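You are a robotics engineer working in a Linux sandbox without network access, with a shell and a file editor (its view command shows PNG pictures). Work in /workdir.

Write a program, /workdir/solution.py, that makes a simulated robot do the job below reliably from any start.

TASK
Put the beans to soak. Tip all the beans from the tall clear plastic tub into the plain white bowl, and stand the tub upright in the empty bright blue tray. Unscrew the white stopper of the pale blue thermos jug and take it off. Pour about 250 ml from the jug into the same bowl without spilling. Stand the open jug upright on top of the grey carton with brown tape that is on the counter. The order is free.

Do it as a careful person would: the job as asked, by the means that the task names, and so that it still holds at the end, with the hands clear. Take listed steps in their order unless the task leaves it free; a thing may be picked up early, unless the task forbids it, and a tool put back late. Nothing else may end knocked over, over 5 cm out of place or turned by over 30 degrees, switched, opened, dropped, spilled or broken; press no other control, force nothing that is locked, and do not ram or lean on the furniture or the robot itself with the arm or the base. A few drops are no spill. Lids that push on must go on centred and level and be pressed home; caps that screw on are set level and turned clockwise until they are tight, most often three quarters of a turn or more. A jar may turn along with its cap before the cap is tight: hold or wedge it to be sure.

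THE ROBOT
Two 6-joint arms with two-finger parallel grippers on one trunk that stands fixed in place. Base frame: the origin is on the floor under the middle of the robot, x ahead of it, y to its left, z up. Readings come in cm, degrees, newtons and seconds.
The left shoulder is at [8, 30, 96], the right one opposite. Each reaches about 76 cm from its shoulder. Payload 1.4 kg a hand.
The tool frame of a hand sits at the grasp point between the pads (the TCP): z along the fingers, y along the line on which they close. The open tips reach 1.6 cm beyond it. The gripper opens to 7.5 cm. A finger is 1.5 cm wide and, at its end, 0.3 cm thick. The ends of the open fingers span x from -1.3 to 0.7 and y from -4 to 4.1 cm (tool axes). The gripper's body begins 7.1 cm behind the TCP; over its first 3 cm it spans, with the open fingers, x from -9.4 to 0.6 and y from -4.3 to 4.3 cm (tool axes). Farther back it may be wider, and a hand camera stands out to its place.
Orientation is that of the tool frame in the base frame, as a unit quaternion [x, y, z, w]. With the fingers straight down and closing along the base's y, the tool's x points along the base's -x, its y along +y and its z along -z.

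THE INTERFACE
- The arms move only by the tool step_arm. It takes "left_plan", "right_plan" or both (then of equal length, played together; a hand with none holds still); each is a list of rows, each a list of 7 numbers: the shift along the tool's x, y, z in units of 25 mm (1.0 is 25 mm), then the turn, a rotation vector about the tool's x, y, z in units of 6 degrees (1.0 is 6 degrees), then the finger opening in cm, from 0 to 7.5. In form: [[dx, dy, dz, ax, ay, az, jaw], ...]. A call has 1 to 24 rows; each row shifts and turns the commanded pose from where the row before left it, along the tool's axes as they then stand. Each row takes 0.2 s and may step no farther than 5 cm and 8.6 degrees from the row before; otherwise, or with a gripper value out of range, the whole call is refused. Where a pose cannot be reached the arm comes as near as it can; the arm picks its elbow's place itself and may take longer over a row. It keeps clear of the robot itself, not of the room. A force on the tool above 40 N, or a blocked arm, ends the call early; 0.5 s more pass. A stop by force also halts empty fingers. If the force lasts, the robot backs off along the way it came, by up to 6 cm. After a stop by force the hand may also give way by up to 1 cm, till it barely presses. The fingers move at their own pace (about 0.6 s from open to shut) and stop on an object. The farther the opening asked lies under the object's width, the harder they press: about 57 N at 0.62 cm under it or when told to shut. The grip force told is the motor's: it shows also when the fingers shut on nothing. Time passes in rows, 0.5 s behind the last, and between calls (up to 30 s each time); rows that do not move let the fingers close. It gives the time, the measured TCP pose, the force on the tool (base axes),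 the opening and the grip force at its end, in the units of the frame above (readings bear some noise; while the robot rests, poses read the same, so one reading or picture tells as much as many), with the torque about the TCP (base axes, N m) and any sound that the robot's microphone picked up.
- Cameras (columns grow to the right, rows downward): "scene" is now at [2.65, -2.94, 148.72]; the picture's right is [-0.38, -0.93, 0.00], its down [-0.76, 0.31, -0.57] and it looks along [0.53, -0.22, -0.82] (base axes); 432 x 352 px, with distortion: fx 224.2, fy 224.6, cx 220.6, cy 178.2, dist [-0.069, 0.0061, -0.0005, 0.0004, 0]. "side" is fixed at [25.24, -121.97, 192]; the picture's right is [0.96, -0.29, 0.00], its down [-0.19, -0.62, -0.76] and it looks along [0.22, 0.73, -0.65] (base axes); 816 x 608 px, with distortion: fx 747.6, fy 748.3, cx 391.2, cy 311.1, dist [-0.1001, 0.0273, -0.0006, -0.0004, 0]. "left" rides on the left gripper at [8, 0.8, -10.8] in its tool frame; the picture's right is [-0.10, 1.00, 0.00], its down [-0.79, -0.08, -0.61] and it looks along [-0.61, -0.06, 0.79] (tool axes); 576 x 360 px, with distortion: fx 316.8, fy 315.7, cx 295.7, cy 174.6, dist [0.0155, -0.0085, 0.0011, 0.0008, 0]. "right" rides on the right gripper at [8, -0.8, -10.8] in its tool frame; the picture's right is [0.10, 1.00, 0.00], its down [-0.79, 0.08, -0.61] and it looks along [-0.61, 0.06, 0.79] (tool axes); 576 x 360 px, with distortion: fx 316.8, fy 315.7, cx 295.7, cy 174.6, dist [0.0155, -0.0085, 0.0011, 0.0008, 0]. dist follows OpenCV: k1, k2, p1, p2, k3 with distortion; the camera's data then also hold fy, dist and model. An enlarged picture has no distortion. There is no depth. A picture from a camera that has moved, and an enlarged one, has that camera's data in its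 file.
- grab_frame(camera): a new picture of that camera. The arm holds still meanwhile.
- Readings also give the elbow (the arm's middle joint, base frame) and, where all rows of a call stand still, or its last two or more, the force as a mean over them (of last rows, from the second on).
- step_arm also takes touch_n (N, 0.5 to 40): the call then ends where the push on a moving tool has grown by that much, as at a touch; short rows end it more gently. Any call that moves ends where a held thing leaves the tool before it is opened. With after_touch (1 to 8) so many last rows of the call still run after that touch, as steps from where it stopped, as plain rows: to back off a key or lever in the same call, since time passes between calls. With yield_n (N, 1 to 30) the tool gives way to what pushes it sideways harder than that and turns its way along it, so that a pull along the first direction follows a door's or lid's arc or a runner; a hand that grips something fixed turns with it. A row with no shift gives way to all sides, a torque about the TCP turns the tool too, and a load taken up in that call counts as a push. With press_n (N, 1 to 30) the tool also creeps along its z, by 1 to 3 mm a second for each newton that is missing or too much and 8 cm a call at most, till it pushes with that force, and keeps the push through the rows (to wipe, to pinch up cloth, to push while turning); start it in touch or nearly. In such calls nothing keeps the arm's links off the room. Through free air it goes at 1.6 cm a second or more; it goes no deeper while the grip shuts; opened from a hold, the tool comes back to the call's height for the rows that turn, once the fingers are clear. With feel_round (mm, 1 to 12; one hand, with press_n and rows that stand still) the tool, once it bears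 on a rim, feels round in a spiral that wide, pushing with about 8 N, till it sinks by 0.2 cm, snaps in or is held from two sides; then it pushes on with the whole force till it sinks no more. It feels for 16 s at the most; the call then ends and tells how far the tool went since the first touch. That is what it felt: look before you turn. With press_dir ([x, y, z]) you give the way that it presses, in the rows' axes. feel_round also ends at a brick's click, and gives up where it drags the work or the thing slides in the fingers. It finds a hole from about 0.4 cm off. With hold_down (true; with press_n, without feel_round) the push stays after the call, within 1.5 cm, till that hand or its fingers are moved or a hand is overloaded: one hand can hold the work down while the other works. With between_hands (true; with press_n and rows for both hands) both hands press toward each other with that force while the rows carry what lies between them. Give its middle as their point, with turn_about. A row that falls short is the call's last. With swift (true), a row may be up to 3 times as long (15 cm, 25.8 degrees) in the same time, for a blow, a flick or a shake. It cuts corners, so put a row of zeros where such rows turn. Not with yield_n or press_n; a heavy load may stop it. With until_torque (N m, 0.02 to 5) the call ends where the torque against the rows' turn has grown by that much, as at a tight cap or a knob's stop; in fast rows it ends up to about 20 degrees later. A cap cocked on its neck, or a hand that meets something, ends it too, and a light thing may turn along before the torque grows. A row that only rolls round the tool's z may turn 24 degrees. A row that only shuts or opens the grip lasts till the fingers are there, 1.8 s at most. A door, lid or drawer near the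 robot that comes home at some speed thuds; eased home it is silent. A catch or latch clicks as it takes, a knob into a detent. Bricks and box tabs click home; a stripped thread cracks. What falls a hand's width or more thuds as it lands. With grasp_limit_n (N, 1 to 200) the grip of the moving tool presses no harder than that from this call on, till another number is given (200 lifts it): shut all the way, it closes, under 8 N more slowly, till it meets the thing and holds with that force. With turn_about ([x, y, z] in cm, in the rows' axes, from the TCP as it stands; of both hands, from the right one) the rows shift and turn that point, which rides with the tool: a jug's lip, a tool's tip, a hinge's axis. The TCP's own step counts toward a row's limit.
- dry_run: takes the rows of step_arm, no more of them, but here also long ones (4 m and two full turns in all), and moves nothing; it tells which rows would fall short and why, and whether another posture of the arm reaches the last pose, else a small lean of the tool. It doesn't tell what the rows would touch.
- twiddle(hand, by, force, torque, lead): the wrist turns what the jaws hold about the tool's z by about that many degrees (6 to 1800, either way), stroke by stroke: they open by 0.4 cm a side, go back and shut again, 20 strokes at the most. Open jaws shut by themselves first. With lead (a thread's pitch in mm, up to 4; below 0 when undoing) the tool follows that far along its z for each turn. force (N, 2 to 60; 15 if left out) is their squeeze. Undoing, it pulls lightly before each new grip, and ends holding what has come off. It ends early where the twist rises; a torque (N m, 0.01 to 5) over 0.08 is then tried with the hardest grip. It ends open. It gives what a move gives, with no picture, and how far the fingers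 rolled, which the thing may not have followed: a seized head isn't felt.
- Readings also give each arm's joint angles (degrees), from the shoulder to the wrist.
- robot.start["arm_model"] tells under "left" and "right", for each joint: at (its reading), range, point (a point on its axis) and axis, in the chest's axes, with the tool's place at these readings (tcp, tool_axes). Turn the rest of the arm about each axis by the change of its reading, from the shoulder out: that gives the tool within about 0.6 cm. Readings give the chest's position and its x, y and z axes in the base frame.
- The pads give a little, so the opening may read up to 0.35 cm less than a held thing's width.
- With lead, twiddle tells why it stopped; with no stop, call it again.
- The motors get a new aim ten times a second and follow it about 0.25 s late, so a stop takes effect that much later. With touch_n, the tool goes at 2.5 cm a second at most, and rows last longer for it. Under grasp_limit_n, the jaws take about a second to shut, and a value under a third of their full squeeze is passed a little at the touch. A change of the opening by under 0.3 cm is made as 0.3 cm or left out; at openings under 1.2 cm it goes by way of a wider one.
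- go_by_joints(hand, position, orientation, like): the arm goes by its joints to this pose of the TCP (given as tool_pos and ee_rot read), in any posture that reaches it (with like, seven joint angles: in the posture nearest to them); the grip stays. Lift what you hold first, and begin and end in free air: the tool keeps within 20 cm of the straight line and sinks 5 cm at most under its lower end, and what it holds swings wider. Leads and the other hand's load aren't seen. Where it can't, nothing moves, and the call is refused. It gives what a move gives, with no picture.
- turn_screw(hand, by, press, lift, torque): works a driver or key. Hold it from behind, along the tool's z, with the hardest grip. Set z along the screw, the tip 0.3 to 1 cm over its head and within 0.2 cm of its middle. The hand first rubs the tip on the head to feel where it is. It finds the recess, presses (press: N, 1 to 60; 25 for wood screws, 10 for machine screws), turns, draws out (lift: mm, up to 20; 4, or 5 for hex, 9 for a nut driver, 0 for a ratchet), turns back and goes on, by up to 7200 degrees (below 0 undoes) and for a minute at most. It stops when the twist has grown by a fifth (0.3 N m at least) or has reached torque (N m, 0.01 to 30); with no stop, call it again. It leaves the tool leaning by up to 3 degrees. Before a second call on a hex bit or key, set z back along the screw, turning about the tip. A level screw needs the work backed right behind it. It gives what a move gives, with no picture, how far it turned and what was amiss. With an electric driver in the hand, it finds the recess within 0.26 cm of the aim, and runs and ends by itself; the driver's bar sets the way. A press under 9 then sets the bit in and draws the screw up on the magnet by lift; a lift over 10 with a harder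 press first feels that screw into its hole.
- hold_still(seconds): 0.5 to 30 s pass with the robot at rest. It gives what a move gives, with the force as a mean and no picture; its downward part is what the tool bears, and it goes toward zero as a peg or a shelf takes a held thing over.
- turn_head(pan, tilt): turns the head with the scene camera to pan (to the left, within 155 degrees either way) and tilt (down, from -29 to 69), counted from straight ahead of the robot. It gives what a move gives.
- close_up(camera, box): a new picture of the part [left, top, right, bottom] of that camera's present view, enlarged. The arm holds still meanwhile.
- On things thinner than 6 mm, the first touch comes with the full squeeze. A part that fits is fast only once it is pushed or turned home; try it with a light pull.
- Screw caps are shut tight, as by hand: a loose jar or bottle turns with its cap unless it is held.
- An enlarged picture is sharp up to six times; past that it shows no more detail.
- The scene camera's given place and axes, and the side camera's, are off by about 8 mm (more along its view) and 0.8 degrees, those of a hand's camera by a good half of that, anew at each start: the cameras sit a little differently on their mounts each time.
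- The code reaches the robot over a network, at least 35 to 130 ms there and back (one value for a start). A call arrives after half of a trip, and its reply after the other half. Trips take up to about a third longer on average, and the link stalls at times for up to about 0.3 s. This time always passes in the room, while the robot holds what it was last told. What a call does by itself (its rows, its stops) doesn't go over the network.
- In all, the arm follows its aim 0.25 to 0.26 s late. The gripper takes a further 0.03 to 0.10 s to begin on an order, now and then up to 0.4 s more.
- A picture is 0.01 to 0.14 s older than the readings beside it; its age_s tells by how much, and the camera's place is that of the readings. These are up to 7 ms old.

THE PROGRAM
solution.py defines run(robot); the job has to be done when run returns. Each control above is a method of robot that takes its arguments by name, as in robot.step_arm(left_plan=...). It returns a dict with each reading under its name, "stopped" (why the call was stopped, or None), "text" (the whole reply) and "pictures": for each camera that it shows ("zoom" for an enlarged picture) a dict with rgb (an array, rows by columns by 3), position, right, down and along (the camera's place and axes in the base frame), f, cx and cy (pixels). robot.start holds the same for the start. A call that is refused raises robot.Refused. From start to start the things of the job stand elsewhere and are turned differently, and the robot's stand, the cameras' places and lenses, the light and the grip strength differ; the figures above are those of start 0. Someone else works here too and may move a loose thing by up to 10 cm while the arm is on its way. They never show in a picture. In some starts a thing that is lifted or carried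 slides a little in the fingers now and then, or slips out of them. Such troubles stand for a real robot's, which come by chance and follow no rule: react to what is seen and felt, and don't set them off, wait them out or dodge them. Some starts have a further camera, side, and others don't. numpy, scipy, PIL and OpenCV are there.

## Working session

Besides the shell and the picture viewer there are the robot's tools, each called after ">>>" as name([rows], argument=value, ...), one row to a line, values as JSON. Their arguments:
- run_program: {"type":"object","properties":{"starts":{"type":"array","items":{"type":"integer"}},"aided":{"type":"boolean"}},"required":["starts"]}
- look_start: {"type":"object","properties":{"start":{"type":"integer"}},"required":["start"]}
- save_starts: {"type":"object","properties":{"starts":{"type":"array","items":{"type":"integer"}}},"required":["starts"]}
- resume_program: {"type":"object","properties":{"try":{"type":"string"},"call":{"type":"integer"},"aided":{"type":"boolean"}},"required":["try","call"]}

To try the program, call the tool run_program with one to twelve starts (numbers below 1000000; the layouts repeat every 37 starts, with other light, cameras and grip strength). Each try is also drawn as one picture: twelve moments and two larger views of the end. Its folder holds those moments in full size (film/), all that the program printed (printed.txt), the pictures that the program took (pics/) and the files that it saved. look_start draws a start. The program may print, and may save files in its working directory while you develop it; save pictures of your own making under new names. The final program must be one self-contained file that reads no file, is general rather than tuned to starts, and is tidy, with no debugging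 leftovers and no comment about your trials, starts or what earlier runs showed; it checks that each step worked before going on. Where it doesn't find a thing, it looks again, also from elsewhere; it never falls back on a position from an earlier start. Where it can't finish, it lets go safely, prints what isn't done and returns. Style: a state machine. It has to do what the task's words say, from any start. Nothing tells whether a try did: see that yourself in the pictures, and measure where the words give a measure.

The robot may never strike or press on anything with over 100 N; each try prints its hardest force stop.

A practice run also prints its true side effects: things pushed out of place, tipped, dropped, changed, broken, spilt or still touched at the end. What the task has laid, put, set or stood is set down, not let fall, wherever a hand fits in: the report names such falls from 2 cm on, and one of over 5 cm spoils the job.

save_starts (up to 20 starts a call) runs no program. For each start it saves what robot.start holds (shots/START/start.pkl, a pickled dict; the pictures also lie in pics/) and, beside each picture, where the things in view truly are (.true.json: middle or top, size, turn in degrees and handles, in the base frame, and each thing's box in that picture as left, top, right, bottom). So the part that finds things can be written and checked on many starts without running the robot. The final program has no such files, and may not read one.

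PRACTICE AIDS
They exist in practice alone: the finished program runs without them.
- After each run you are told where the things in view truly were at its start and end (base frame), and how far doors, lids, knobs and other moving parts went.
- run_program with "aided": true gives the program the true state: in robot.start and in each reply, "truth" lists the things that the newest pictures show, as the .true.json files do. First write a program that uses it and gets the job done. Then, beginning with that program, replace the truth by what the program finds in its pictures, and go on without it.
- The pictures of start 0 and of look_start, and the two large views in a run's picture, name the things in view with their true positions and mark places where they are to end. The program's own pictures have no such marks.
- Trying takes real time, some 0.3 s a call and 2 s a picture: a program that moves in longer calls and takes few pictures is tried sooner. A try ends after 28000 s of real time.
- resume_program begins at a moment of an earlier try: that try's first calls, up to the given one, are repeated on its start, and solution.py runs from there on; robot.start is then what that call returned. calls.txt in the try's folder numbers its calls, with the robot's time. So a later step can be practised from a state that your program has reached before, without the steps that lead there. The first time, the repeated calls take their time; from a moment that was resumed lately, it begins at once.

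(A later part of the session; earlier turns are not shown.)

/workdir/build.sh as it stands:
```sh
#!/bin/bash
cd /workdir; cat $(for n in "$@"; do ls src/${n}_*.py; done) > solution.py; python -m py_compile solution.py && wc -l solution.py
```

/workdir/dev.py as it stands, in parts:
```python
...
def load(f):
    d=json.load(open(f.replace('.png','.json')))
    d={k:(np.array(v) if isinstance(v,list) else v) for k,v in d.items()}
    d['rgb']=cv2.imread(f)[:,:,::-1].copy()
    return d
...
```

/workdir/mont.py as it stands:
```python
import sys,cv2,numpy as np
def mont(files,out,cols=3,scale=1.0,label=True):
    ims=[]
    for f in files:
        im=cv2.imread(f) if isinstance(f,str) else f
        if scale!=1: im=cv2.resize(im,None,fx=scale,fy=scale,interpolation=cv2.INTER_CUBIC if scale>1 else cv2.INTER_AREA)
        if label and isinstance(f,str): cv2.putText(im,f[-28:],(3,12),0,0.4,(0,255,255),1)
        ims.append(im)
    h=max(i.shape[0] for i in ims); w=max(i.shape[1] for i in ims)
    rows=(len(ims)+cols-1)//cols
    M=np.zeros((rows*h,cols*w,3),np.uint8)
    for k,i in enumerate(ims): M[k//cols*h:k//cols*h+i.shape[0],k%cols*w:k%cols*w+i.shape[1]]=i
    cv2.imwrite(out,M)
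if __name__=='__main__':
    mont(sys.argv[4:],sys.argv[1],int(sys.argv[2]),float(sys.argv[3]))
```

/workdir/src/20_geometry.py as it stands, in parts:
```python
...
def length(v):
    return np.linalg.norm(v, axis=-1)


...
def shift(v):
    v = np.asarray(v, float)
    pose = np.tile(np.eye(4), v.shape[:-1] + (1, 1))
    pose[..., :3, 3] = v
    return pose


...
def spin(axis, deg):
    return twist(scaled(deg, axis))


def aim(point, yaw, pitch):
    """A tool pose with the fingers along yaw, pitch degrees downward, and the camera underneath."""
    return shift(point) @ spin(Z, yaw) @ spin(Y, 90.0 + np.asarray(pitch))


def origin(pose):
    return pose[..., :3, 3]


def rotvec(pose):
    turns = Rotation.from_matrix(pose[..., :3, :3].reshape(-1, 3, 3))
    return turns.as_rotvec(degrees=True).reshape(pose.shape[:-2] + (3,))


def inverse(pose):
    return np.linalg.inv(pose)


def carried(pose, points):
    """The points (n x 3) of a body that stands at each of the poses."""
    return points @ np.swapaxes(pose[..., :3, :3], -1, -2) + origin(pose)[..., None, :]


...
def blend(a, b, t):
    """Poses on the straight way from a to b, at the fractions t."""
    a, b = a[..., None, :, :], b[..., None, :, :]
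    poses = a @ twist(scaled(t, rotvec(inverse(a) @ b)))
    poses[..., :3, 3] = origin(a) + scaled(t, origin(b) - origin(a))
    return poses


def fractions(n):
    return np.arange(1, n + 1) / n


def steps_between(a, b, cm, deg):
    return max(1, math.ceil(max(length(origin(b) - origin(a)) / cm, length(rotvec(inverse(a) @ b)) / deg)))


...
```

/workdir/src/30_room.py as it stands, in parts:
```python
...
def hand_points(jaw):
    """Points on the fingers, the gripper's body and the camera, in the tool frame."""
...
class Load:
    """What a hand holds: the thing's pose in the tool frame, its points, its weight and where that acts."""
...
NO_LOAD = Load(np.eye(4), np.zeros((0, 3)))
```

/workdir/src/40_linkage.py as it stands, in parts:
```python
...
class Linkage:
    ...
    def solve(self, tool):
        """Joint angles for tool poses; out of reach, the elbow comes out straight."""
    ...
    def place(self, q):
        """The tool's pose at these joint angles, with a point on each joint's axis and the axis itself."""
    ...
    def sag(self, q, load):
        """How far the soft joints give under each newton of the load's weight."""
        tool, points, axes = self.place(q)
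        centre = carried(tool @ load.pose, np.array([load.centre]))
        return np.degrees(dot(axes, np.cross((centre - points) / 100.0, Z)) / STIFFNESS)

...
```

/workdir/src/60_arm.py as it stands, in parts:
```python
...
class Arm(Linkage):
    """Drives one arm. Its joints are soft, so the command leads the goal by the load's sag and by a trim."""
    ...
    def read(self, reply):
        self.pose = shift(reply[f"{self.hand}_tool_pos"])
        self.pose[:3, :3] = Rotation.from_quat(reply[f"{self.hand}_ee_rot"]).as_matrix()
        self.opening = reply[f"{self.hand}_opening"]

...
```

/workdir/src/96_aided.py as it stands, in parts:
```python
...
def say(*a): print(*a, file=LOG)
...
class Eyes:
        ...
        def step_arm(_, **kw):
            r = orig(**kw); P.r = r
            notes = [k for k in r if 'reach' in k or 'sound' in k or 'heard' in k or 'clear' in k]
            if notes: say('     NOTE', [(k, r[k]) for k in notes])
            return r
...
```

```bash
cd /workdir; cat > lg.py <<'E'
import sys,re
# lg.py run state [state..] : compact log of these states
run=sys.argv[1]; want=sys.argv[2:]; on=not want
for l in open(f'/workdir/runs/{run}/log.txt'):
    if l.startswith('=='): on=(not want) or l.split()[1] in want
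    if on and not l.startswith('  File') and not l.startswith('    ') or (on and 'NOTE' in l):
        l=re.sub(r'(\d+\.\d)\d',r'\1',l); l=re.sub(r'\s+',' ',l).replace('[ ','[').replace(' ]',']').replace('-0. ','0 ').replace('0. ','0 ')
        print(l[:200])
E
python lg.py 011_start1 hold_jug unscrew stow_stopper | cut -c1-170
```

```text
== hold_jug 
[12.1] l n17 at [43.2 19.4 97.1] err [-0.2 0.2 -0.0] [0.2 0.3 -0.2] lag [0.6 0.6 -0.1 -1. 0.7 0.4] W 0.0 op 5.0 F [-5.2, 1.7, 0.6] 
[12.9] l n1 at [43.5 19.1 97.0] err [0.0 -0.1 -0.1] [-0.2 0.3 0.1] lag [0.4 0.1 -0.2 -0.5 0.5 0.] W 0.0 op 5.0 F [-6.0, 0.7, 0.5] 
 sight handle jug [43.3, 8.4, 97.1] y52 t0 stopper [41.5, 6.0, 109.3] y52 t0 
[14.6] l n5 at [46.8 16.2 96.0] err [-0.2 -0.1 -0.2] [-0.2 0.3 0.2] lag [0.1 0.6 -0.8 -0.5 0.1 0.] W 0.0 op 5.0 F [-3.8, 1.3, 1.0] 
[15.4] l n1 at [47.1 16.3 96.1] err [0.0 -0.1 -0.0] [-0.2 -0.3 0.2] lag [-0.2 0.2 -0.8 0.4 -0.3 -0.2] W 0.0 op 5.0 F [-3.1, 1.0, 1.8] 
 sight handle jug [43.3, 8.4, 97.1] y52 t0 stopper [41.5, 6.0, 109.3] y52 t0 
[16.8] l n4 at [49.7 14.3 96.3] err [0 0.0 0.1] [-0.1 -0.6 0.] lag [0.2 0.6 -1.1 0.5 0.1 0.1] W 0.0 op 5.0 F [-4.8, 1.9, 0.2] 
 sight handle jug [43.5, 8.3, 97.1] y51 t0 stopper [41.6, 6.0, 109.3] y51 t0 
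[18.3] l n3 at [49.7 14.1 96.2] err [-0.0 -0.1 -0.0] [1.1 -1.3 -1.] lag [-0.1 0.4 -1. 0.4 0.7 1.6] W 0.0 op 1.5 F [-4.4, 1.2, 0.2] 
[19.1] l n1 at [49.7 13.9 96.2] err [-0.0 -0.2 0.0] [0.3 -0.7 -0.8] lag [0 0.5 -0.7 0 0.7 0.6] W 0.0 op 1.5 F [-2.8, 2.5, 0.1] 
[20.0] l n1 at [49.7 13.8 96.2] err [0.0 -0.0 -0.0] [0 -0.1 -0.2] lag [0.2 0.5 -0.7 -0.3 0.4 0.1] W 0.0 op 1.5 F [-5.1, 1.1, -1.3] 
[20.7] l n1 at [49.7 13.8 96.2] err [-0.0 -0.0 0.] [0.1 0 -0.1] lag [0.1 0.6 -0.7 -0.6 0.2 0.1] W 0.0 op 1.5 F [-4.1, 2.1, 0.8] 
== unscrew 
[26.2] r n24 at [35.8 -0.0 111.5] err [-0.2 -0.5 -0.4] [-0.4 0.4 0.2] lag [0.5 1. -1.3 -0.3 0.7 0.2] W 0.0 op 6.0 F [-3.1, -3.8, -4.0] 
[27.0] r n1 at [36.0 0.6 111.9] err [0.0 0.1 -0.0] [0 0.1 -0.] lag [0.4 0.6 -1. -0.3 0.6 0.1] W 0.0 op 6.0 F [0.9, 0.1, 0.6] 
 sight knob jug [43.7, 8.4, 97.1] y49 t0 stopper [41.8, 6.1, 109.3] y49 t0 
[28.7] r n5 at [39.4 4.0 111.0] err [-0.0 0.2 0.0] [0 0.2 0.1] lag [0.3 0.6 -0.7 -0.5 0.6 0.1] W 0.0 op 6.0 F [-2.9, -4.4, -3.1] 
 sight knob jug [43.7, 8.4, 97.1] y49 t0 stopper [41.8, 6.1, 109.3] y49 t0 
[30.7] r n4 at [41.9 6.6 111.8] err [-0.0 0.3 0.8] [1. -0.9 -0.2] lag [0.1 1. -0.5 0.2 0.1 -0.1] W 0.0 op 5.9 F [-3.0, -1.9, -0.6] 
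[31.6] r n1 at [42.0 6.7 111.8] err [0.0 0.3 0.8] [1.3 -1. 0.1] lag [-0.2 1. 0 1.4 0 -0.3] W 0.0 op 5.9 F [-3.0, -4.1, -2.4] 
 sight knob jug [43.9, 8.6, 97.1] y50 t0 stopper [42.0, 6.4, 109.3] y50 t0 
[33.0] r n3 at [42.3 6.5 112.0] err [0.3 0.2 1.0] [0.9 -2.4 0.2] lag [0 1.1 -0.2 2.2 -0.1 1.] W 0.0 op 3.6 F [-2.3, -1.4, 1.3] 
[36.4] r n14 at [42.9 6.8 111.7] err [1.2 0.3 -1.7] [-1.2 -2.7 -0.7] lag [-0.2 -0.2 -2. 2.7 -2.2 2.4] W 0.0 op 3.6 F [-6.7, -2.3, -8.9] 
[37.2] r n1 at [42.5 6.6 111.6] err [0.8 0.2 0.6] [0.1 -3.7 -0.9] lag [-0.2 1. 0.5 1.3 -2. 1.4] W 0.0 op 3.6 F [4.8, 2.4, 6.7] 
 NOTE [('right hand out of reach, approached as far as the arm can', "row 1 (row 1: the arm can't take that pose from this posture; short by 0.0 cm and 4.0 degrees)")] 
[38.6] r n3 at [42.4 6.7 111.7] err [0.7 0.3 0.7] [0.3 -3.9 -0.6] lag [-0.2 1. 0.5 1.4 -1.7 1.5] W 0.0 op 6.0 F [-1.5, -0.7, -1.6] 
[42.0] r n14 at [42.1 6.4 111.1] err [0.1 0.3 0.0] [1.4 -4.5 -0.7] lag [-0.8 2.8 -6.9 10.9 -3. 3.1] W 0.0 op 6.0 F [-1.2, -6.6, -4.3] 
[42.8] r n1 at [42.3 6.3 111.0] err [0.3 0.2 0.0] [2.2 -2.8 -1.2] lag [-1. 3.6 -7.5 10.4 -4.8 3.5] W 0.0 op 6.0 F [-3.8, -6.3, -3.3] 
[44.3] r n3 at [42.6 6.1 111.6] err [0.6 0.0 0.6] [2.3 -3.8 -2.] lag [-0.9 3.6 -7.1 11.1 -5.9 4.1] W 0.0 op 3.4 F [-3.1, -5.1, -0.5] 
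[47.7] r n14 at [43.6 6.2 111.8] err [1.8 -0.2 -1.6] [-0.9 -2.7 -4.] lag [-0.5 3.5 -9. 10.5 -7.2 2.6] W 0.0 op 3.4 F [-7.7, -1.4, -11.0] 
[48.5] r n1 at [43.2 6.1 111.7] err [1.5 -0.2 0.5] [0.3 -3.4 -3.3] lag [-0.4 3.4 -4.5 7.3 -6.1 2.6] W 0.0 op 3.4 F [-0.2, -1.3, 0.3] 
[49.9] r n3 at [42.2 6.2 111.5] err [0.5 -0.1 0.4] [1.1 -0.5 -1.3] lag [-0.3 3.4 -5.1 6.8 -3.3 1.3] W 0.0 op 6.0 F [2.3, -0.5, 1.2] 
[53.3] r n14 at [43.5 5.6 111.6] err [1.5 -0.4 0.4] [2.8 -3.8 -3.1] lag [0.4 3.3 -7. 11.6 -5.5 3.8] W 0.0 op 6.0 F [-0.4, -7.8, -1.1] 
[54.1] r n1 at [43.4 5.8 111.6] err [1.4 -0.3 0.5] [2.8 -3.7 -2.8] lag [1.4 3.5 -6.5 11.1 -6.4 4.5] W 0.0 op 6.0 F [3.9, -1.5, 3.8] 
[55.6] r n3 at [43.3 5.3 111.5] err [1.3 -0.7 0.3] [1.6 -3.8 -3.8] lag [1.3 3.6 -6.8 10.4 -7.7 4.6] W 0.0 op 3.4 F [2.8, -4.4, 3.1] 
[59.0] r n14 at [43.4 7.0 111.8] err [1.7 0.6 -1.7] [-0.6 -3.4 -3.4] lag [-0.3 3.5 -9. 11.7 -8.6 3.4] W 0.0 op 3.4 F [3.7, 0.9, -4.7] 
[59.8] r n1 at [43.0 6.9 111.7] err [1.3 0.4 0.4] [0.8 -4. -2.2] lag [0 3.4 -4.6 8.6 -7. 3.5] W 0.0 op 3.4 F [6.5, 1.8, 5.4] 
[61.2] r n3 at [41.6 7.1 111.6] err [-0.1 0.7 0.4] [1.2 -0.1 0.1] lag [-0.3 3.3 -4.5 6.8 -3.9 1.8] W 0.0 op 5.9 F [4.6, 1.2, 3.5] 
[64.7] r n14 at [43.1 6.2 111.6] err [1.0 0.1 0.4] [3.2 -3.7 -2.3] lag [0.8 3.6 -6.8 11.5 -6.3 4.3] W 0.0 op 6.0 F [0.5, -11.7, -2.2] 
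[65.5] r n1 at [43.0 6.3 111.6] err [1.0 0.1 0.4] [2.9 -3.6 -2.6] lag [1.1 3.4 -6. 10.5 -6.8 4.] W 0.0 op 6.0 F [2.3, -7.9, 0.1] 
[67.0] r n3 at [43.0 5.6 111.5] err [1.0 -0.5 0.2] [0.9 -4. -4.] lag [1. 3.4 -6.2 9.7 -8.8 4.6] W 0.0 op 3.4 F [3.3, -4.1, 3.5] 
[70.4] r n14 at [43.6 7.1 111.9] err [1.9 0.7 -1.8] [-0.7 -2.8 -3.9] lag [0.2 3.2 -8.2 11.6 -8.9 2.7] W 0.0 op 3.4 F [-5.7, -2.3, -9.6] 
[71.2] r n1 at [43.1 7.0 111.7] err [1.4 0.5 0.3] [0.6 -3.7 -2.4] lag [0.4 3.3 -4. 8.3 -7.2 3.4] W 0.0 op 3.4 F [5.7, 0.9, 5.1] 
[72.6] r n3 at [41.6 7.4 111.4] err [-0.1 0.9 0.0] [1.5 -0.3 0.4] lag [-0.1 3.5 -5.2 8. -3.8 1.9] W 0.0 op 6.0 F [1.5, -0.5, 1.1] 
[76.0] r n14 at [43.2 6.3 111.6] err [1.2 0.2 0.2] [3.2 -4.1 -2.5] lag [1.2 3.7 -7.4 12.8 -6.8 4.8] W 0.0 op 6.0 F [4.9, -3.6, 0.1] 
[76.8] r n1 at [43.0 6.3 111.5] err [1.0 0.2 0.2] [2.4 -3.7 -2.7] lag [1.4 3.2 -5.9 10.6 -7.2 4.3] W 0.0 op 6.0 F [6.2, 0.7, 4.9] 
[78.3] r n3 at [43.0 5.6 111.4] err [1.0 -0.4 0.1] [0.6 -3.8 -4.2] lag [1.4 3.2 -5.8 9.2 -8.9 4.3] W 0.0 op 3.4 F [3.2, -4.7, 2.0] 
[81.7] r n14 at [43.2 7.4 111.8] err [1.4 1.0 -2.0] [-0.9 -2.8 -3.] lag [0.1 3.5 -8.6 11.4 -8.7 3.2] W 0.0 op 3.4 F [-6.0, -2.1, -8.8] 
[82.6] r n1 at [42.7 7.3 111.6] err [1. 0.8 0.2] [0.5 -3.6 -1.9] lag [0.3 3.6 -4.6 8.4 -7.2 3.4] W 0.0 op 3.4 F [0.8, -1.6, 1.4] 
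[84.0] r n3 at [41.2 7.7 111.4] err [-0.4 1.2 0.0] [1.5 -0.1 0.6] lag [-0.2 3.8 -5.6 8.4 -4. 1.5] W 0.0 op 5.9 F [1.9, -0.6, 2.3] 
[87.4] r n14 at [43.0 6.4 111.4] err [1.0 0.2 -0.0] [2.6 -3.7 -2.2] lag [1.5 3.7 -7.3 12. -6.6 4.7] W 0.0 op 5.9 F [2.2, -11.7, -2.4] 
[88.2] r n1 at [42.9 6.4 111.4] err [0.9 0.3 -0.0] [2.2 -3.7 -2.5] lag [1.5 3.3 -6.7 11.3 -7.1 4.5] W 0.0 op 5.9 F [1.9, -12.6, -2.2] 
[89.8] r n3 at [42.8 5.7 111.3] err [0.8 -0.3 -0.1] [0.5 -3.5 -3.6] lag [1.5 3.4 -6.5 9.4 -8.5 4.5] W 0.0 op 3.3 F [2.5, -7.5, 0.9] 
[93.1] r n14 at [43.3 7.5 111.7] err [1.5 1.1 -2.2] [-0.9 -2.1 -3.9] lag [0.1 3.5 -9.3 12.6 -9.4 1.8] W 0.0 op 3.3 F [-4.8, -2.4, -10.4] 
[93.9] r n1 at [42.8 7.4 111.5] err [1.1 1.0 -0.0] [0.2 -3. -2.5] lag [0.3 3.3 -4.5 8.6 -7.9 2.7] W 0.0 op 3.3 F [7.0, 0.0, 4.5] 
[95.3] r n3 at [40.9 7.7 111.4] err [-0.8 1.3 -0.1] [0.7 1. 1.1] lag [-0.1 3.3 -4.5 6.2 -3.8 1.9] W 0.0 op 5.9 F [0.1, -1.6, 0.6] 
[98.7] r n14 at [42.9 6.2 111.4] err [0.9 0.1 -0.1] [2. -3.7 -2.8] lag [1.6 3.5 -7.1 11.3 -7.4 4.4] W 0.0 op 6.0 F [2.5, -10.1, -1.4] 
[99.5] r n1 at [42.8 6.2 111.4] err [0.8 0.1 -0.1] [1.9 -3.7 -2.8] lag [1.6 3.3 -7.1 11.1 -7.5 4.5] W 0.0 op 6.0 F [2.8, -8.1, -0.4] 
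[100.8] r n3 at [42.8 5.7 111.3] err [0.8 -0.3 -0.2] [0.4 -3.5 -3.4] lag [1.6 3.3 -6.8 9.8 -8.4 4.7] W 0.0 op 3.4 F [3.7, -8.5, 0.2] 
[104.4] r n14 at [42.9 7.8 111.7] err [1.1 1.4 -2.3] [-1.2 -2.6 -2.6] lag [-0.2 3. -8.6 11.2 -9. 3.2] W 0.0 op 3.4 F [-9.2, -2.9, -13.0] 
[105.2] r n1 at [42.3 7.6 111.6] err [0.6 1.2 -0.0] [0.6 -3.5 -0.7] lag [0.2 3.1 -4.7 8.4 -6.5 3.9] W 0.0 op 3.4 F [8.4, 1.4, 6.2] 
[106.6] r n3 at [41.1 7.7 111.3] err [-0.5 1.3 -0.2] [1.1 0.5 1.2] lag [0.1 3. -5.1 7.3 -3.5 2.1] W 0.0 op 6.0 F [2.5, -0.9, 0.1] 
[110.0] r n14 at [42.5 6.6 111.6] err [0.5 0.5 -0.0] [2.3 -3.7 -2.] lag [1.1 3.7 -7.5 11.7 -7.2 4.6] W 0.0 op 6.0 F [1.8, -10.7, -1.1] 
[110.8] r n1 at [42.5 6.6 111.6] err [0.5 0.4 -0.0] [2.1 -3.3 -2.2] lag [0.7 3.4 -6.4 10.2 -7.2 4.1] W 0.0 op 6.0 F [2.7, -3.0, 1.7] 
[112.1] r n3 at [42.6 6.1 111.5] err [0.6 -0.0 -0.1] [1. -3.2 -2.9] lag [0.9 3.3 -6.3 9.3 -7.9 4.1] W 0.0 op 3.4 F [2.5, -6.0, 1.6] 
[115.5] r n14 at [42.5 7.6 111.8] err [0.8 1.2 -2.2] [-0.4 -2.6 -0.8] lag [-0.2 3.5 -9.4 11.2 -6.8 4.4] W 0.0 op 3.4 F [-5.7, -2.4, -9.9] 
[116.3] r n1 at [42.1 7.4 111.7] err [0.4 1.0 -0.0] [1. -3.3 0.1] lag [0.1 3.5 -5.1 8.2 -5.3 4.4] W 0.0 op 3.4 F [-4.9, -2.2, -3.0] 
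[117.7] r n3 at [41.1 7.5 111.3] err [-0.5 1.1 -0.3] [1.1 0.7 1.] lag [-0.1 3.5 -5.7 7.6 -3.4 2.] W 0.0 op 6.0 F [2.2, 0.8, 1.8] 
[121.1] r n14 at [42.8 6.8 111.5] err [0.8 0.7 -0.1] [3. -3.1 -1.3] lag [1. 3.5 -7. 11.6 -5.8 4.3] W 0.0 op 6.0 F [2.4, -9.3, -2.4] 
[121.8] r n1 at [42.8 6.8 111.5] err [0.7 0.7 -0.1] [3. -3.1 -1.1] lag [1. 3.4 -7.3 11.8 -5.6 4.4] W 0.0 op 6.0 F [2.6, -7.0, -0.3] 
[123.2] r n3 at [42.7 5.9 111.4] err [0.7 -0.2 -0.3] [0.8 -3.2 -3.2] lag [0.9 3.3 -7. 9.6 -8.1 4.1] W 0.0 op 3.4 F [1.1, -8.5, -0.4] 
[126.6] r n14 at [42.9 7.6 111.8] err [1.2 1.2 -2.4] [-1.2 -2.6 -2.4] lag [-0.4 3.1 -9. 11.1 -8.5 3.7] W 0.0 op 3.4 F [-9.5, -1.6, -13.1] 
[127.4] r n1 at [42.4 7.5 111.7] err [0.7 1.1 -0.1] [0.5 -3.4 -0.8] lag [-0.2 3.1 -4.9 8.5 -6.5 4.] W 0.0 op 3.4 F [1.0, -0.7, 1.3] 
[128.8] r n3 at [41.2 7.5 111.5] err [-0.4 1.1 -0.3] [1.1 0.3 0.9] lag [-0.2 3.3 -5.7 7.7 -3.6 2.1] W 0.0 op 6.0 F [2.0, 0.0, 1.3] 
[132.2] r n14 at [42.7 6.6 111.7] err [0.7 0.5 -0.1] [3. -3.5 -1.6] lag [0.9 4. -8.2 12.5 -6.2 4.5] W 0.0 op 6.0 F [3.4, -2.4, 1.3] 
[133.0] r n1 at [42.8 6.6 111.6] err [0.7 0.5 -0.2] [2.5 -3.2 -1.7] lag [0.8 3.9 -7.3 11.5 -6.3 4.4] W 0.0 op 6.0 F [2.7, -6.5, 0.6] 
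[134.6] r n3 at [42.7 6.0 111.5] err [0.7 -0.0 -0.3] [1.1 -3.3 -3.] lag [0.8 3.9 -7.3 10.3 -7.9 4.3] W 0.0 op 3.4 F [1.1, -8.0, 0.2] 
[137.9] r n14 at [42.6 7.8 111.8] err [0.8 1.4 -2.4] [-0.3 -2.4 -0.4] lag [-0.5 3.4 -9.2 11.4 -6.3 4.4] W 0.0 op 3.4 F [-7.2, -2.5, -11.3] 
[138.8] r n1 at [42.2 7.7 111.7] err [0.5 1.2 -0.2] [0.9 -2.9 0.2] lag [-0.3 3.3 -4.9 8.4 -5.3 4.1] W 0.0 op 3.4 F [-5.3, -3.2, -3.2] 
[140.2] r n3 at [40.9 7.5 111.5] err [-0.7 1.1 -0.4] [1. 1.9 1.3] lag [-0.3 3.4 -5.1 6.6 -2.8 1.5] W 0.0 op 5.9 F [0.4, 0.6, 1.5] 
[143.7] r n14 at [42.8 6.8 111.5] err [0.8 0.7 -0.4] [2.9 -3.3 -1.5] lag [0.9 4. -8.1 12.7 -6. 4.5] W 0.0 op 5.9 F [1.7, -8.8, -1.8] 
[144.5] r n1 at [42.8 6.8 111.5] err [0.8 0.7 -0.4] [2.9 -3.3 -1.5] lag [0.8 3.9 -8.1 12.8 -6. 4.5] W 0.0 op 5.9 F [1.6, -7.4, -0.9] 
[145.9] r n3 at [42.9 6.0 111.4] err [0.9 -0.1 -0.5] [1.2 -3.4 -3.1] lag [1. 3.9 -7.8 11.1 -7.7 4.4] W 0.0 op 3.3 F [0.4, -7.6, -0.6] 
[149.3] r n14 at [42.0 8.0 111.7] err [0.3 1.6 -2.7] [0 -1.2 1.] lag [-0.7 3.2 -9.5 11.1 -4.9 4.3] W 0.0 op 3.3 F [-6.2, -2.7, -11.4] 
[150.1] r n1 at [41.7 7.9 111.6] err [0.0 1.5 -0.4] [1.1 -1.9 1.] lag [-0.7 3.2 -5.1 8.4 -4.5 3.6] W 0.0 op 3.3 F [6.5, 3.0, 3.8] 
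 NOTE [('right hand out of reach, approached as far as the arm can', "row 1 (row 1: the arm can't take that pose from this posture; short by 0.0 cm and 7.0 degrees)")] 
[151.9] r n3 at [41.8 7.9 111.6] err [0.1 1.5 -0.4] [1. -2.5 1.] lag [-0.7 3.2 -5.1 8.3 -4.8 4.2] W 0.0 op 6.0 F [0.4, -0.5, -0.5] 
[155.3] r n14 at [42.8 6.5 111.5] err [0.8 0.4 -0.5] [3.1 -8.9 -2.5] lag [-0.1 6.6 -17.4 27.5 -10 10.7] W 0.0 op 6.0 F [0.5, -8.4, -2.3] 
[156.1] r n1 at [42.9 6.5 111.5] err [0.9 0.3 -0.5] [3.1 -8.8 -2.6] lag [-1. 6.7 -17.4 27.3 -9.9 10.4] W 0.0 op 6.0 F [-0.2, -7.3, 0.4] 
[157.6] r n3 at [43.1 5.6 111.4] err [1.1 -0.4 -0.6] [1.9 -9. -4.6] lag [-0.6 6.6 -17.3 26.1 -11.8 10.2] W 0.0 op 3.3 F [-0.2, -8.1, -0.6] 
[161.0] r n14 at [41.0 7.8 111.6] err [-0.6 1.4 -2.8] [1.6 -2.6 0.7] lag [-2.1 7.8 -18. 18.2 -5.1 2.9] W 0.0 op 3.3 F [-6.1, -0.9, -12.1] 
[161.8] r n1 at [41.0 7.7 111.4] err [-0.6 1.3 -0.7] [2.8 -3.3 1.6] lag [-1.7 6.4 -11.8 14.4 -3.7 3.1] W 0.0 op 3.3 F [10.1, 7.5, 4.0] 
[163.2] r n3 at [40.9 7.4 110.8] err [-0.8 1. -1.3] [1.4 -2.2 0.9] lag [-1.7 6.5 -12. 12.6 -4.6 3.4] W 0.0 op 6.0 F [2.4, 2.6, 0.4] 
[166.6] r n14 at [43.3 6.2 111.4] err [1.3 0.1 -0.7] [3. -8.6 -2.8] lag [-0.3 6.6 -17.7 27.6 -9.5 10.6] W 0.0 op 6.0 F [2.2, -5.7, -0.5] 
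[167.3] r n1 at [43.3 6.2 111.3] err [1.3 0.0 -0.8] [3. -8.3 -3.2] lag [-0.5 6.3 -16.9 26.3 -9.7 9.7] W 0.0 op 6.0 F [1.0, -7.9, -0.7] 
[168.9] r n3 at [43.4 5.6 111.2] err [1.4 -0.4 -0.8] [1.8 -8.5 -4.2] lag [-0.3 6.3 -17. 25.9 -10.8 10.3] W 0.0 op 3.1 F [1.3, -4.8, 1.7] 
[172.3] r n14 at [40.4 6.9 113.1] err [-1.2 0.4 -1.4] [1. -2.3 -0.6] lag [-2. 10 -17.4 15.1 -6.2 2.4] W 0.0 op 3.2 F [-6.2, -2.6, -4.8] 
[174.1] r n6 at [40.8 7.3 114.7] err [-1.0 0.9 -2.4] [0.8 -2.5 0.5] lag [-2.5 7.3 -15.3 14.3 -6. 4.3] W 0.0 op 3.2 F [4.0, 3.1, 3.3] 
== stow_stopper 
 sight held tub [50.7, -47.7, 90.5] y-157 t0 stopper [39.4, 3.7, 113.4] y-146 t4 
[181.3] r n29 at [37.7 -64.8 89.9] err [2.7 1.1 -4.4] [6.5 -12.5 -1.1] lag [0 -0.5 -7.9 11.6 4. -8.] W 0.0 op 3.2 F [-4.9, 5.2, -0.3] 
[182.6] r n3 at [38.4 -65.3 88.1] err [0 0 0.] [0 0 -0.] lag [0 0 0 0 0 0.] W 0.0 op 3.2 F [0.0, 0.0, 1.5] 
Traceback (most recent call last): 
<run_path>.Setback: the right arm was stopped: stopped in row 3 (right hand): the force on the tool passed its limit at 40 N (the readings are from after the stop); the c
 
```

```bash
cd /workdir; sed -n 20,32p runs/011_start1/calls.txt | cut -c1-260; grep -h NOTE runs/011_*/log.txt | cut -c1-220; for s in 0 14 21; do echo S$s; grep -v "^  " runs/011_start$s/log.txt | grep -B7 Traceback | sed 's/  */ /g' | cut -c1-170; done
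```

```text
20 18.3 s step_arm
21 19.1 s step_arm
22 20.0 s step_arm
23 20.7 s step_arm
24 26.2 s step_arm
25 27.0 s step_arm
26 27.1 s grab_frame
27 28.7 s step_arm
28 28.8 s grab_frame
29 30.7 s step_arm
30 31.6 s step_arm
31 31.6 s grab_frame
32 33.0 s step_arm
     NOTE [('right hand out of reach, approached as far as the arm can', "row 1 (row 1: the arm can't take that pose from this posture; short by 0.0 cm and 4.0 degrees)")]
     NOTE [('right hand out of reach, approached as far as the arm can', "row 1 (row 1: the arm can't take that pose from this posture; short by 0.0 cm and 7.0 degrees)")]
S0
[155.4] l n3 at [38.85 30.17 86.12] err [-0.09 0.01 -0.26] [-0. 0.1 -0.2] lag [-0. -0.1 0.1 0. -0.1 -0. ] W 0.0 op 7.48 F [-0.2, -2.0, 0.9]
[156.8] l n4 at [35.16 32.02 89.65] err [-0.31 -0.13 -0.73] [-0.4 0.9 0. ] lag [-0.2 -0.4 -0.5 0.3 -0.3 -0.3] W 0.0 op 7.48 F [1.8, -1.8, -3.1]
[161.5] l n20 at [ 14.72 61.83 111.16] err [-0.28 -0.17 -0.84] [-0.7 0.6 -0.8] lag [ 0.7 0.8 -1.1 -0.2 0.9 0.9] W 0.0 op 7.48 F [-1.5, -2.8, -4.6]
== pour_water
[164.1] r n8 at [51.46 -7.85 96.77] err [-0.13 0.02 -2. ] [-1.2 2.6 -0.7] lag [-0. -3.6 -3.2 -7. -2.3 5.4] W 9.0 op 1.53 F [2.0, 0.2, -11.3]
[165.1] r n2 at [51.43 -7.94 97.19] err [-0.16 -0.07 -1.58] [-1.2 2.5 -0.7] lag [ 0.1 -3.7 -3.7 -9.6 -2.8 6.9] W 11.7 op 1.53 F [1.8, 0.0, -13.8]
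[166.6] r n2 at [51.51 -8.41 96.63] err [0. 0. 0.] [-0. -0. -0.] lag [0. 0. 0. 0. 0. 0.] W 13.8 op 1.55 F [0.1, -0.5, -2.2]
Traceback (most recent call last):
S14
[110.4] r n1 at [ 39.45 14.42 112.23] err [0.01 0.05 0.18] [ 0.3 -0.2 0. ] lag [-0.1 0.7 -0.9 0.4 -0.2 -0.1] W 0.0 op 5.98 F [-1.9, -3.3, -1.0]
[112.2] r n5 at [ 42.4 18.02 111.52] err [-0.1 0.1 0.37] [ 0.6 -0.2 0.1] lag [-0.2 0.8 -0.9 0.6 -0.2 -0.3] W 0.0 op 5.98 F [-4.0, -5.1, -2.2]
[113.0] r n1 at [ 42.47 17.99 111.21] err [-0.03 0.07 0.06] [0.1 0. 0.1] lag [-0.2 0.8 -0.8 0.5 -0.1 -0.3] W 0.0 op 5.98 F [-3.2, -4.1, -1.2]
[114.5] r n4 at [ 44.42 20.1 111.55] err [-0.19 -0.62 0.4 ] [-0.6 0.5 -0.6] lag [-0.1 2. -1.2 -1.1 -0.6 -0.4] W 0.0 op 5.98 F [-8.0, -9.2, -1.0]
[115.4] r n1 at [ 44.69 20.49 111.62] err [ 0.08 -0.23 0.47] [-0. -0.2 -0.4] lag [ 0. 2.3 -0.6 -1.9 -1. -0.3] W 0.0 op 5.98 F [-2.9, -4.2, 3.3]
[117.1] r n3 at [ 45.53 19.92 111.49] err [ 0.92 -0.8 0.34] [-0.6 -0.7 -1.8] lag [ 0.7 2.1 -0.5 -2. -1.8 0.3] W 0.0 op 2.69 F [-5.4, -8.7, 0.5]
[118.9] r n12 at [ 46.14 19.54 111.4 ] err [0. 0. 0.] [ 0. 0. -0.] lag [0. 0. 0. 0. 0. 0.] W 0.0 op 2.42 F [-2.0, -1.3, 0.0]
Traceback (most recent call last):
S21
[176.1] r n12 at [ 38.33 24.38 111.74] err [ 1.5 -1.71 -2.32] [-3.9 2.4 -2.8] lag [ 1.7 1.2 3.8 -2.2 -1.5 0.3] W 0.0 op 3.65 F [-0.7, -7.9, 4.3]
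[177.0] r n1 at [ 38.34 24.38 112.07] err [ 1.51 -1.71 0.42] [-1.1 1.8 -1.8] lag [ 2.1 1.5 -0.4 -1.8 0.2 -1.1] W 0.0 op 3.65 F [-8.0, -16.3, -5.0]
[178.4] r n3 at [ 36.58 25.75 112.48] err [-0.25 -0.34 0.83] [0.1 0.1 0.2] lag [-0.1 1.5 -0.4 -0.3 -0.1 -0.4] W 0.0 op 6.04 F [-1.4, -3.3, -0.2]
[181.4] r n12 at [ 37.3 25.9 111.73] err [0.12 0. 0.08] [-0.4 0.1 0.7] lag [ 0.1 0.9 -1. 0.7 0.5 0.2] W 0.0 op 6.04 F [-2.9, -11.7, -4.8]
[182.8] r n3 at [ 37.47 25.65 111.74] err [ 0.29 -0.25 0.09] [-0.7 -0.2 -0.4] lag [ 0.1 0.6 -0.5 0.4 -0.6 0.4] W 0.0 op 3.69 F [-0.7, -8.7, -0.7]
[186.0] r n12 at [ 38.11 24.54 111.03] err [ 1.28 -1.55 -3.12] [-4.8 3.3 -2.5] lag [ 1.5 -0.5 6. -3.9 -1.3 0.1] W 0.0 op 3.65 F [-1.6, -7.7, 2.3]
[187.7] r n1 at [ 36.91 25.84 112.6 ] err [0. 0. 0.] [-0. 0. -0.] lag [0. 0. 0. 0. 0. 0.] W 0.0 op 2.55 F [-1.3, -3.8, -0.8]
Traceback (most recent call last):
```

```bash
cd /workdir; cat > dd.py <<'E'
import pickle,glob,cv2,numpy as np
def rd(f):
    d=pickle.load(open(f,'rb')); d['pic']['rgb']=cv2.imdecode(np.frombuffer(d['pic'].pop('png'),np.uint8),1); d['T']={t['name']:t for t in d['truth'] or []}; d['f']=f; return d
def bgr(f): return rd(f)['pic']['rgb'][:,:,::-1].copy()
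E
ls runs/011_start1/data runs/011_start21/data | tr '\n' ' '; python - <<'E'
from dd import *
from mont import mont
fs=sorted(glob.glob('runs/011_start1/data/*right_knob*'))+sorted(glob.glob('runs/011_start1/data/*left_handle*'))
mont([bgr(f) for f in fs],'pics/m.png',3,0.8)
E
```

```text
runs/011_start1/data: 001_survey.pkl 002_survey.pkl 003_zoom_tub.pkl 004_zoom_bowl.pkl 005_zoom_carton.pkl 006_zoom_tray.pkl 007_zoom_jug.pkl 008_left_handle.pkl 009_left_handle.pkl 010_left_handle.pkl 011_right_knob.pkl 012_right_knob.pkl 013_right_knob.pkl 014_right_held.pkl  runs/011_start21/data: 001_survey.pkl 002_survey.pkl 003_zoom_tub.pkl 004_zoom_bowl.pkl 005_zoom_carton.pkl 006_zoom_tray.pkl 007_zoom_jug.pkl 008_left_knob.pkl 009_left_knob.pkl 010_left_knob.pkl 011_survey.pkl 012_zoom_tub.pkl 013_zoom_bowl.pkl 014_zoom_carton.pkl 015_zoom_tray.pkl 016_zoom_jug.pkl 017_left_knob.pkl 018_left_knob.pkl 019_left_knob.pkl 020_survey.pkl 021_left_handle.pkl 022_left_handle.pkl 023_left_handle.pkl 024_right_knob.pkl 025_right_knob.pkl 026_right_knob.pkl 
```

View /workdir/pics/m.png

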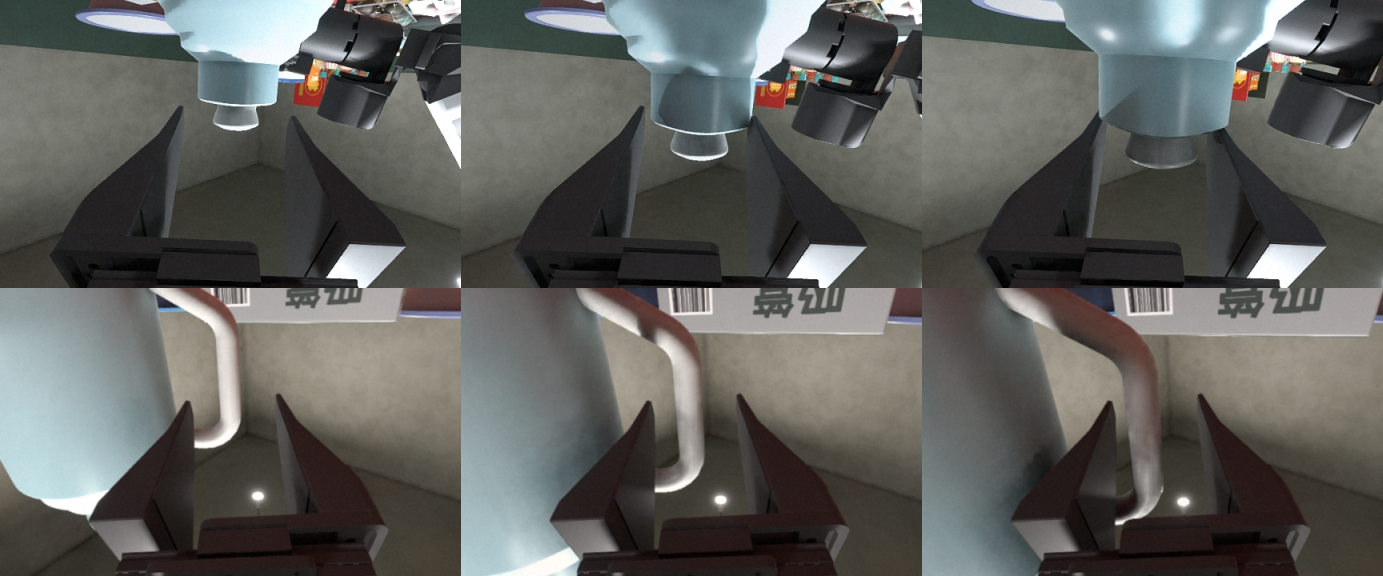

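```bash
cd /workdir; sed -n 33,38p runs/011_start1/calls.txt; cat > src/97_exp.py <<'E'
def run(robot):
    L = Arm(robot, 'left'); L.jaw = 0.0
    def step(goal, f, **opt):
        q = L.solve(goal); q = q - f * L.sag(q, L.load); target = L.place(q)[0]; rows = []
        for pose in blend(L.command, target, fractions(steps_between(L.command, target, 2.5, 5))):
            s = inverse(L.command) @ pose; rows.append([float(v) for v in (*origin(s) / 2.5, *rotvec(s) / 6.0, 0.0)]); L.command = pose
        r = robot.step_arm(left_plan=rows, **opt); L.read(r)
        return r, f"f{f:.1f} lag {np.round(L.solve(L.command) - L.solve(L.pose), 1)} d{length(origin(L.command) - origin(L.pose)):.1f} r{length(rotvec(inverse(L.command) @ L.pose)):.0f} F{r['left_wrist_force']} T{r['left_wrist_torque']}"
    def setup(p, yaw, pitch, roll):
        T = aim(np.array(p, float), yaw, pitch) @ spin(Z, roll); pts = hand_points(0.0); w = carried(T, pts); k = np.argmin(w[:, 2])
        T = shift((85.3 - w[k, 2]) * Z) @ T; up = shift(5 * Z) @ T
        r = robot.go_by_joints(hand='left', position=origin(up).tolist(), orientation=Rotation.from_matrix(up[:3, :3]).as_quat().tolist())
        L.command = up; L.load = Load(np.eye(4), NO_LOAD.points, 0, tuple(pts[k])); step(T, 0); return T, pts[k]
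    def clear():
        L.command = L.pose; L.load = NO_LOAD; step(shift(7 * Z) @ L.pose, 0)
    step(shift(8 * Z) @ L.pose, 0) if origin(L.pose)[2] < 95 else None
    top = None
    for name, a, f0 in (('cam0', ([56, 38, 0], 8, 10, 0), 10), ('tip swing', ([44, 44, 0], 65, 40, 0), 16), ('cam roll', ([56, 38, 0], 8, 10, 48), 9)):
        T, c = setup(*a); say(name, c); prev = ''
        for f in np.arange(f0, 37, 1.2):
            r, txt = step(T, f)
            if r['stopped']: say('  ok ', prev); say('  bad', txt, r['stopped'][:70]); break
            prev = txt
        else: say('  never', prev)
        clear(); top = f
    for opt in (dict(yield_n=30), dict(swift=True), dict(touch_n=40), dict(until_torque=5), dict(press_n=1, press_dir=[0, 0, 1])):
        T, c = setup([56, 38, 0], 8, 10, 48); step(T, top * .7)
        try:
            r, txt = step(T, top * 1.25, **opt); say(opt, txt, (r['stopped'] or '')[:70])
            if not r['stopped']:
                r, txt = step(T, top * 1.27, **opt); say('   again', txt, (r['stopped'] or '')[:70])
        except robot.Refused as e: say(opt, 'refused', e)
        clear()
E
./build.sh 10 20 30 40 50 60 80 95 96 97
```

```text
33 36.4 s step_arm
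34 37.2 s step_arm
35 38.6 s step_arm
36 42.0 s step_arm
37 42.8 s step_arm
38 44.3 s step_arm
1018 solution.py
```

>>> run_program(starts=[2], aided=true)

```text
start 2: the program ran to its end; ended at 101 s after 100 calls; force stops 0; side effects: none; picture: runs/012_start2/film.png
truly, at the start (base frame, cm): bean tub middle [38.5, -46.5, 90.5], turned 23.0 degrees; noodle bowl middle [42.4, -27.8, 89.2], turned -86.0 degrees; blue tray top [81.1, -26.0, 85.3], turned -91.0 degrees; thermos jug middle [45.9, 3.4, 97.1], turned 20.0 degrees; spare straw carton middle [72.7, 14.5, 89.5], turned 91.0 degrees; thermos stopper middle [43.1, 2.4, 109.3], turned 20.0 degrees; sponge middle [62.0, 53.0, 86.6]; kettle switch middle [61.6, -60.2, 88.8], turned to 0.0 degrees (shut 0.0, open 14.0); tool drawer middle [50.6, -53.8, 70.4], slid to 0.0 (shut 0.0, open 33.0)
truly, at the end (base frame, cm): bean tub middle [38.5, -46.5, 90.5], turned 23.0 degrees; noodle bowl middle [42.4, -27.8, 89.2], turned -86.0 degrees; blue tray top [81.1, -26.0, 85.3], turned -91.0 degrees; thermos jug middle [45.9, 3.4, 97.1], turned 20.0 degrees; spare straw carton middle [72.7, 14.5, 89.5], turned 91.0 degrees; sponge middle [62.0, 53.0, 86.6]; bag drawer middle [50.7, 54.0, 70.5], slid to 0.0 (shut 0.0, open 33.0); large preserved egg middle [48.8, 70.4, 92.5], turned -95.0 degrees; small preserved egg middle [53.7, 71.7, 87.2], turned 90.0 degrees; large preserved egg middle [55.0, 75.3, 92.5], turned 85.0 degrees; large preserved egg middle [49.3, 75.8, 92.5], turned 85.0 degrees; delivery note middle [50.8, 75.7, 85.0], its own corners [[44.6, 82.7, 85.0], [44.6, 68.7, 85.0], [57.1, 68.7, 85.1], [57.1, 82.7, 85.0]], 100% lying open; dried ginger bag middle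 [67.5, 73.5, 97.2], turned -89.0 degrees; small preserved egg middle [53.7, 76.6, 87.2], turned -90.0 degrees; spray bottle middle [89.0, 54.0, 98.5], turned -80.0 degrees; thermos stopper middle [43.1, 2.4, 109.3], turned 20.0 degrees
truly, parts that move: kettle switch turns from 0 (shut) to 14 (open) degrees: 0 at the start, 0 to 0 on the way, 0 at the end; tool drawer slides from 0 (shut) to 330 (open) mm: 0 at the start, 0 to 0 on the way, 0 at the end; bag drawer slides from 0 (shut) to 330 (open) mm: 0 at the start, 0 to 0 on the way, 0 at the end; spray bottle trigger turns from 0 (shut) to 20 (open) degrees: -0 at the start, -0 to -0 on the way, -0 at the end; stock drawer slides from 0 (shut) to 330 (open) mm: 0 at the start, 0 to 0 on the way, 0 at the end
```

```bash
cd /workdir; cat runs/012*/log.txt | sed 's/  */ /g'
```

```text
cam0 [ 11.1 2.9 -11.3]
 ok f34.0 lag [ 0.4 6.7 5. 12.8 -0. 1.7] d14.5 r25 F[0.0, 1.3, 26.0] T[-0.31, 3.7, -0.41]
 bad f35.2 lag [ 0.6 7.9 5.1 15.9 0.1 2. ] d16.8 r29 F[-3.5, 0.0, 3.9] T[-0.04, 0.47, 0.03] stopped in row 1 (left hand): the arm was blocked (hand on something o
tip swing [0.7 0.3 1.6]
 never f36.4 lag [ -0.1 8.9 7. 16.2 -12. 0.3] d16.6 r34 F[-1.0, 0.5, 32.2] T[0.02, -0.28, -0.12]
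cam roll [ 11.1 -2.9 -11.3]
 never f36.6 lag [-0.3 6.1 4.2 12.5 -2.8 12.5] d13.8 r26 F[2.4, -0.5, 24.2] T[1.22, 3.26, -0.15]
{'yield_n': 30} f45.7 lag [-1.2 8.2 5.6 15.1 -6.8 20.5] d17.9 r35 F[-5.3, -1.9, 6.5] T[0.37, 0.73, 0.11] stopped in row 5 (left hand): the arm was blocked (hand on something o
{'swift': True} f45.7 lag [-0.8 8.6 4.9 15.2 -4.9 15.9] d17.3 r33 F[-1.6, -3.7, 35.4] T[1.65, 4.94, 0.55] 
 again f46.5 lag [-0.9 8.7 5. 15.6 -5.1 16.5] d17.7 r33 F[0.6, -6.2, 34.9] T[1.69, 4.99, 0.86] 
{'touch_n': 40} f45.7 lag [-0.7 8.8 4.5 17.8 -6.1 19.2] d18.5 r36 F[-3.5, 0.9, 4.9] T[0.28, 0.63, -0.04] stopped in row 5 (left hand): the arm was blocked (hand on something o
{'until_torque': 5} f45.7 lag [-0.9 8.3 4.9 15.3 -5.1 16.3] d17.2 r33 F[0.2, -3.9, 34.7] T[1.82, 4.88, 0.61] 
 again f46.5 lag [-0.9 8.5 5.3 14.8 -5.3 16.7] d17.5 r33 F[0.4, -3.4, 34.6] T[1.76, 4.72, 0.4] 
{'press_n': 1, 'press_dir': [0, 0, 1]} f45.7 lag [-0.4 9.7 3.3 18.9 -3.6 18.7] d18.6 r37 F[-4.8, -0.6, 3.9] T[0.26, 0.56, 0.03] stopped in row 5 (left hand): the arm was blocked (hand on something o
```

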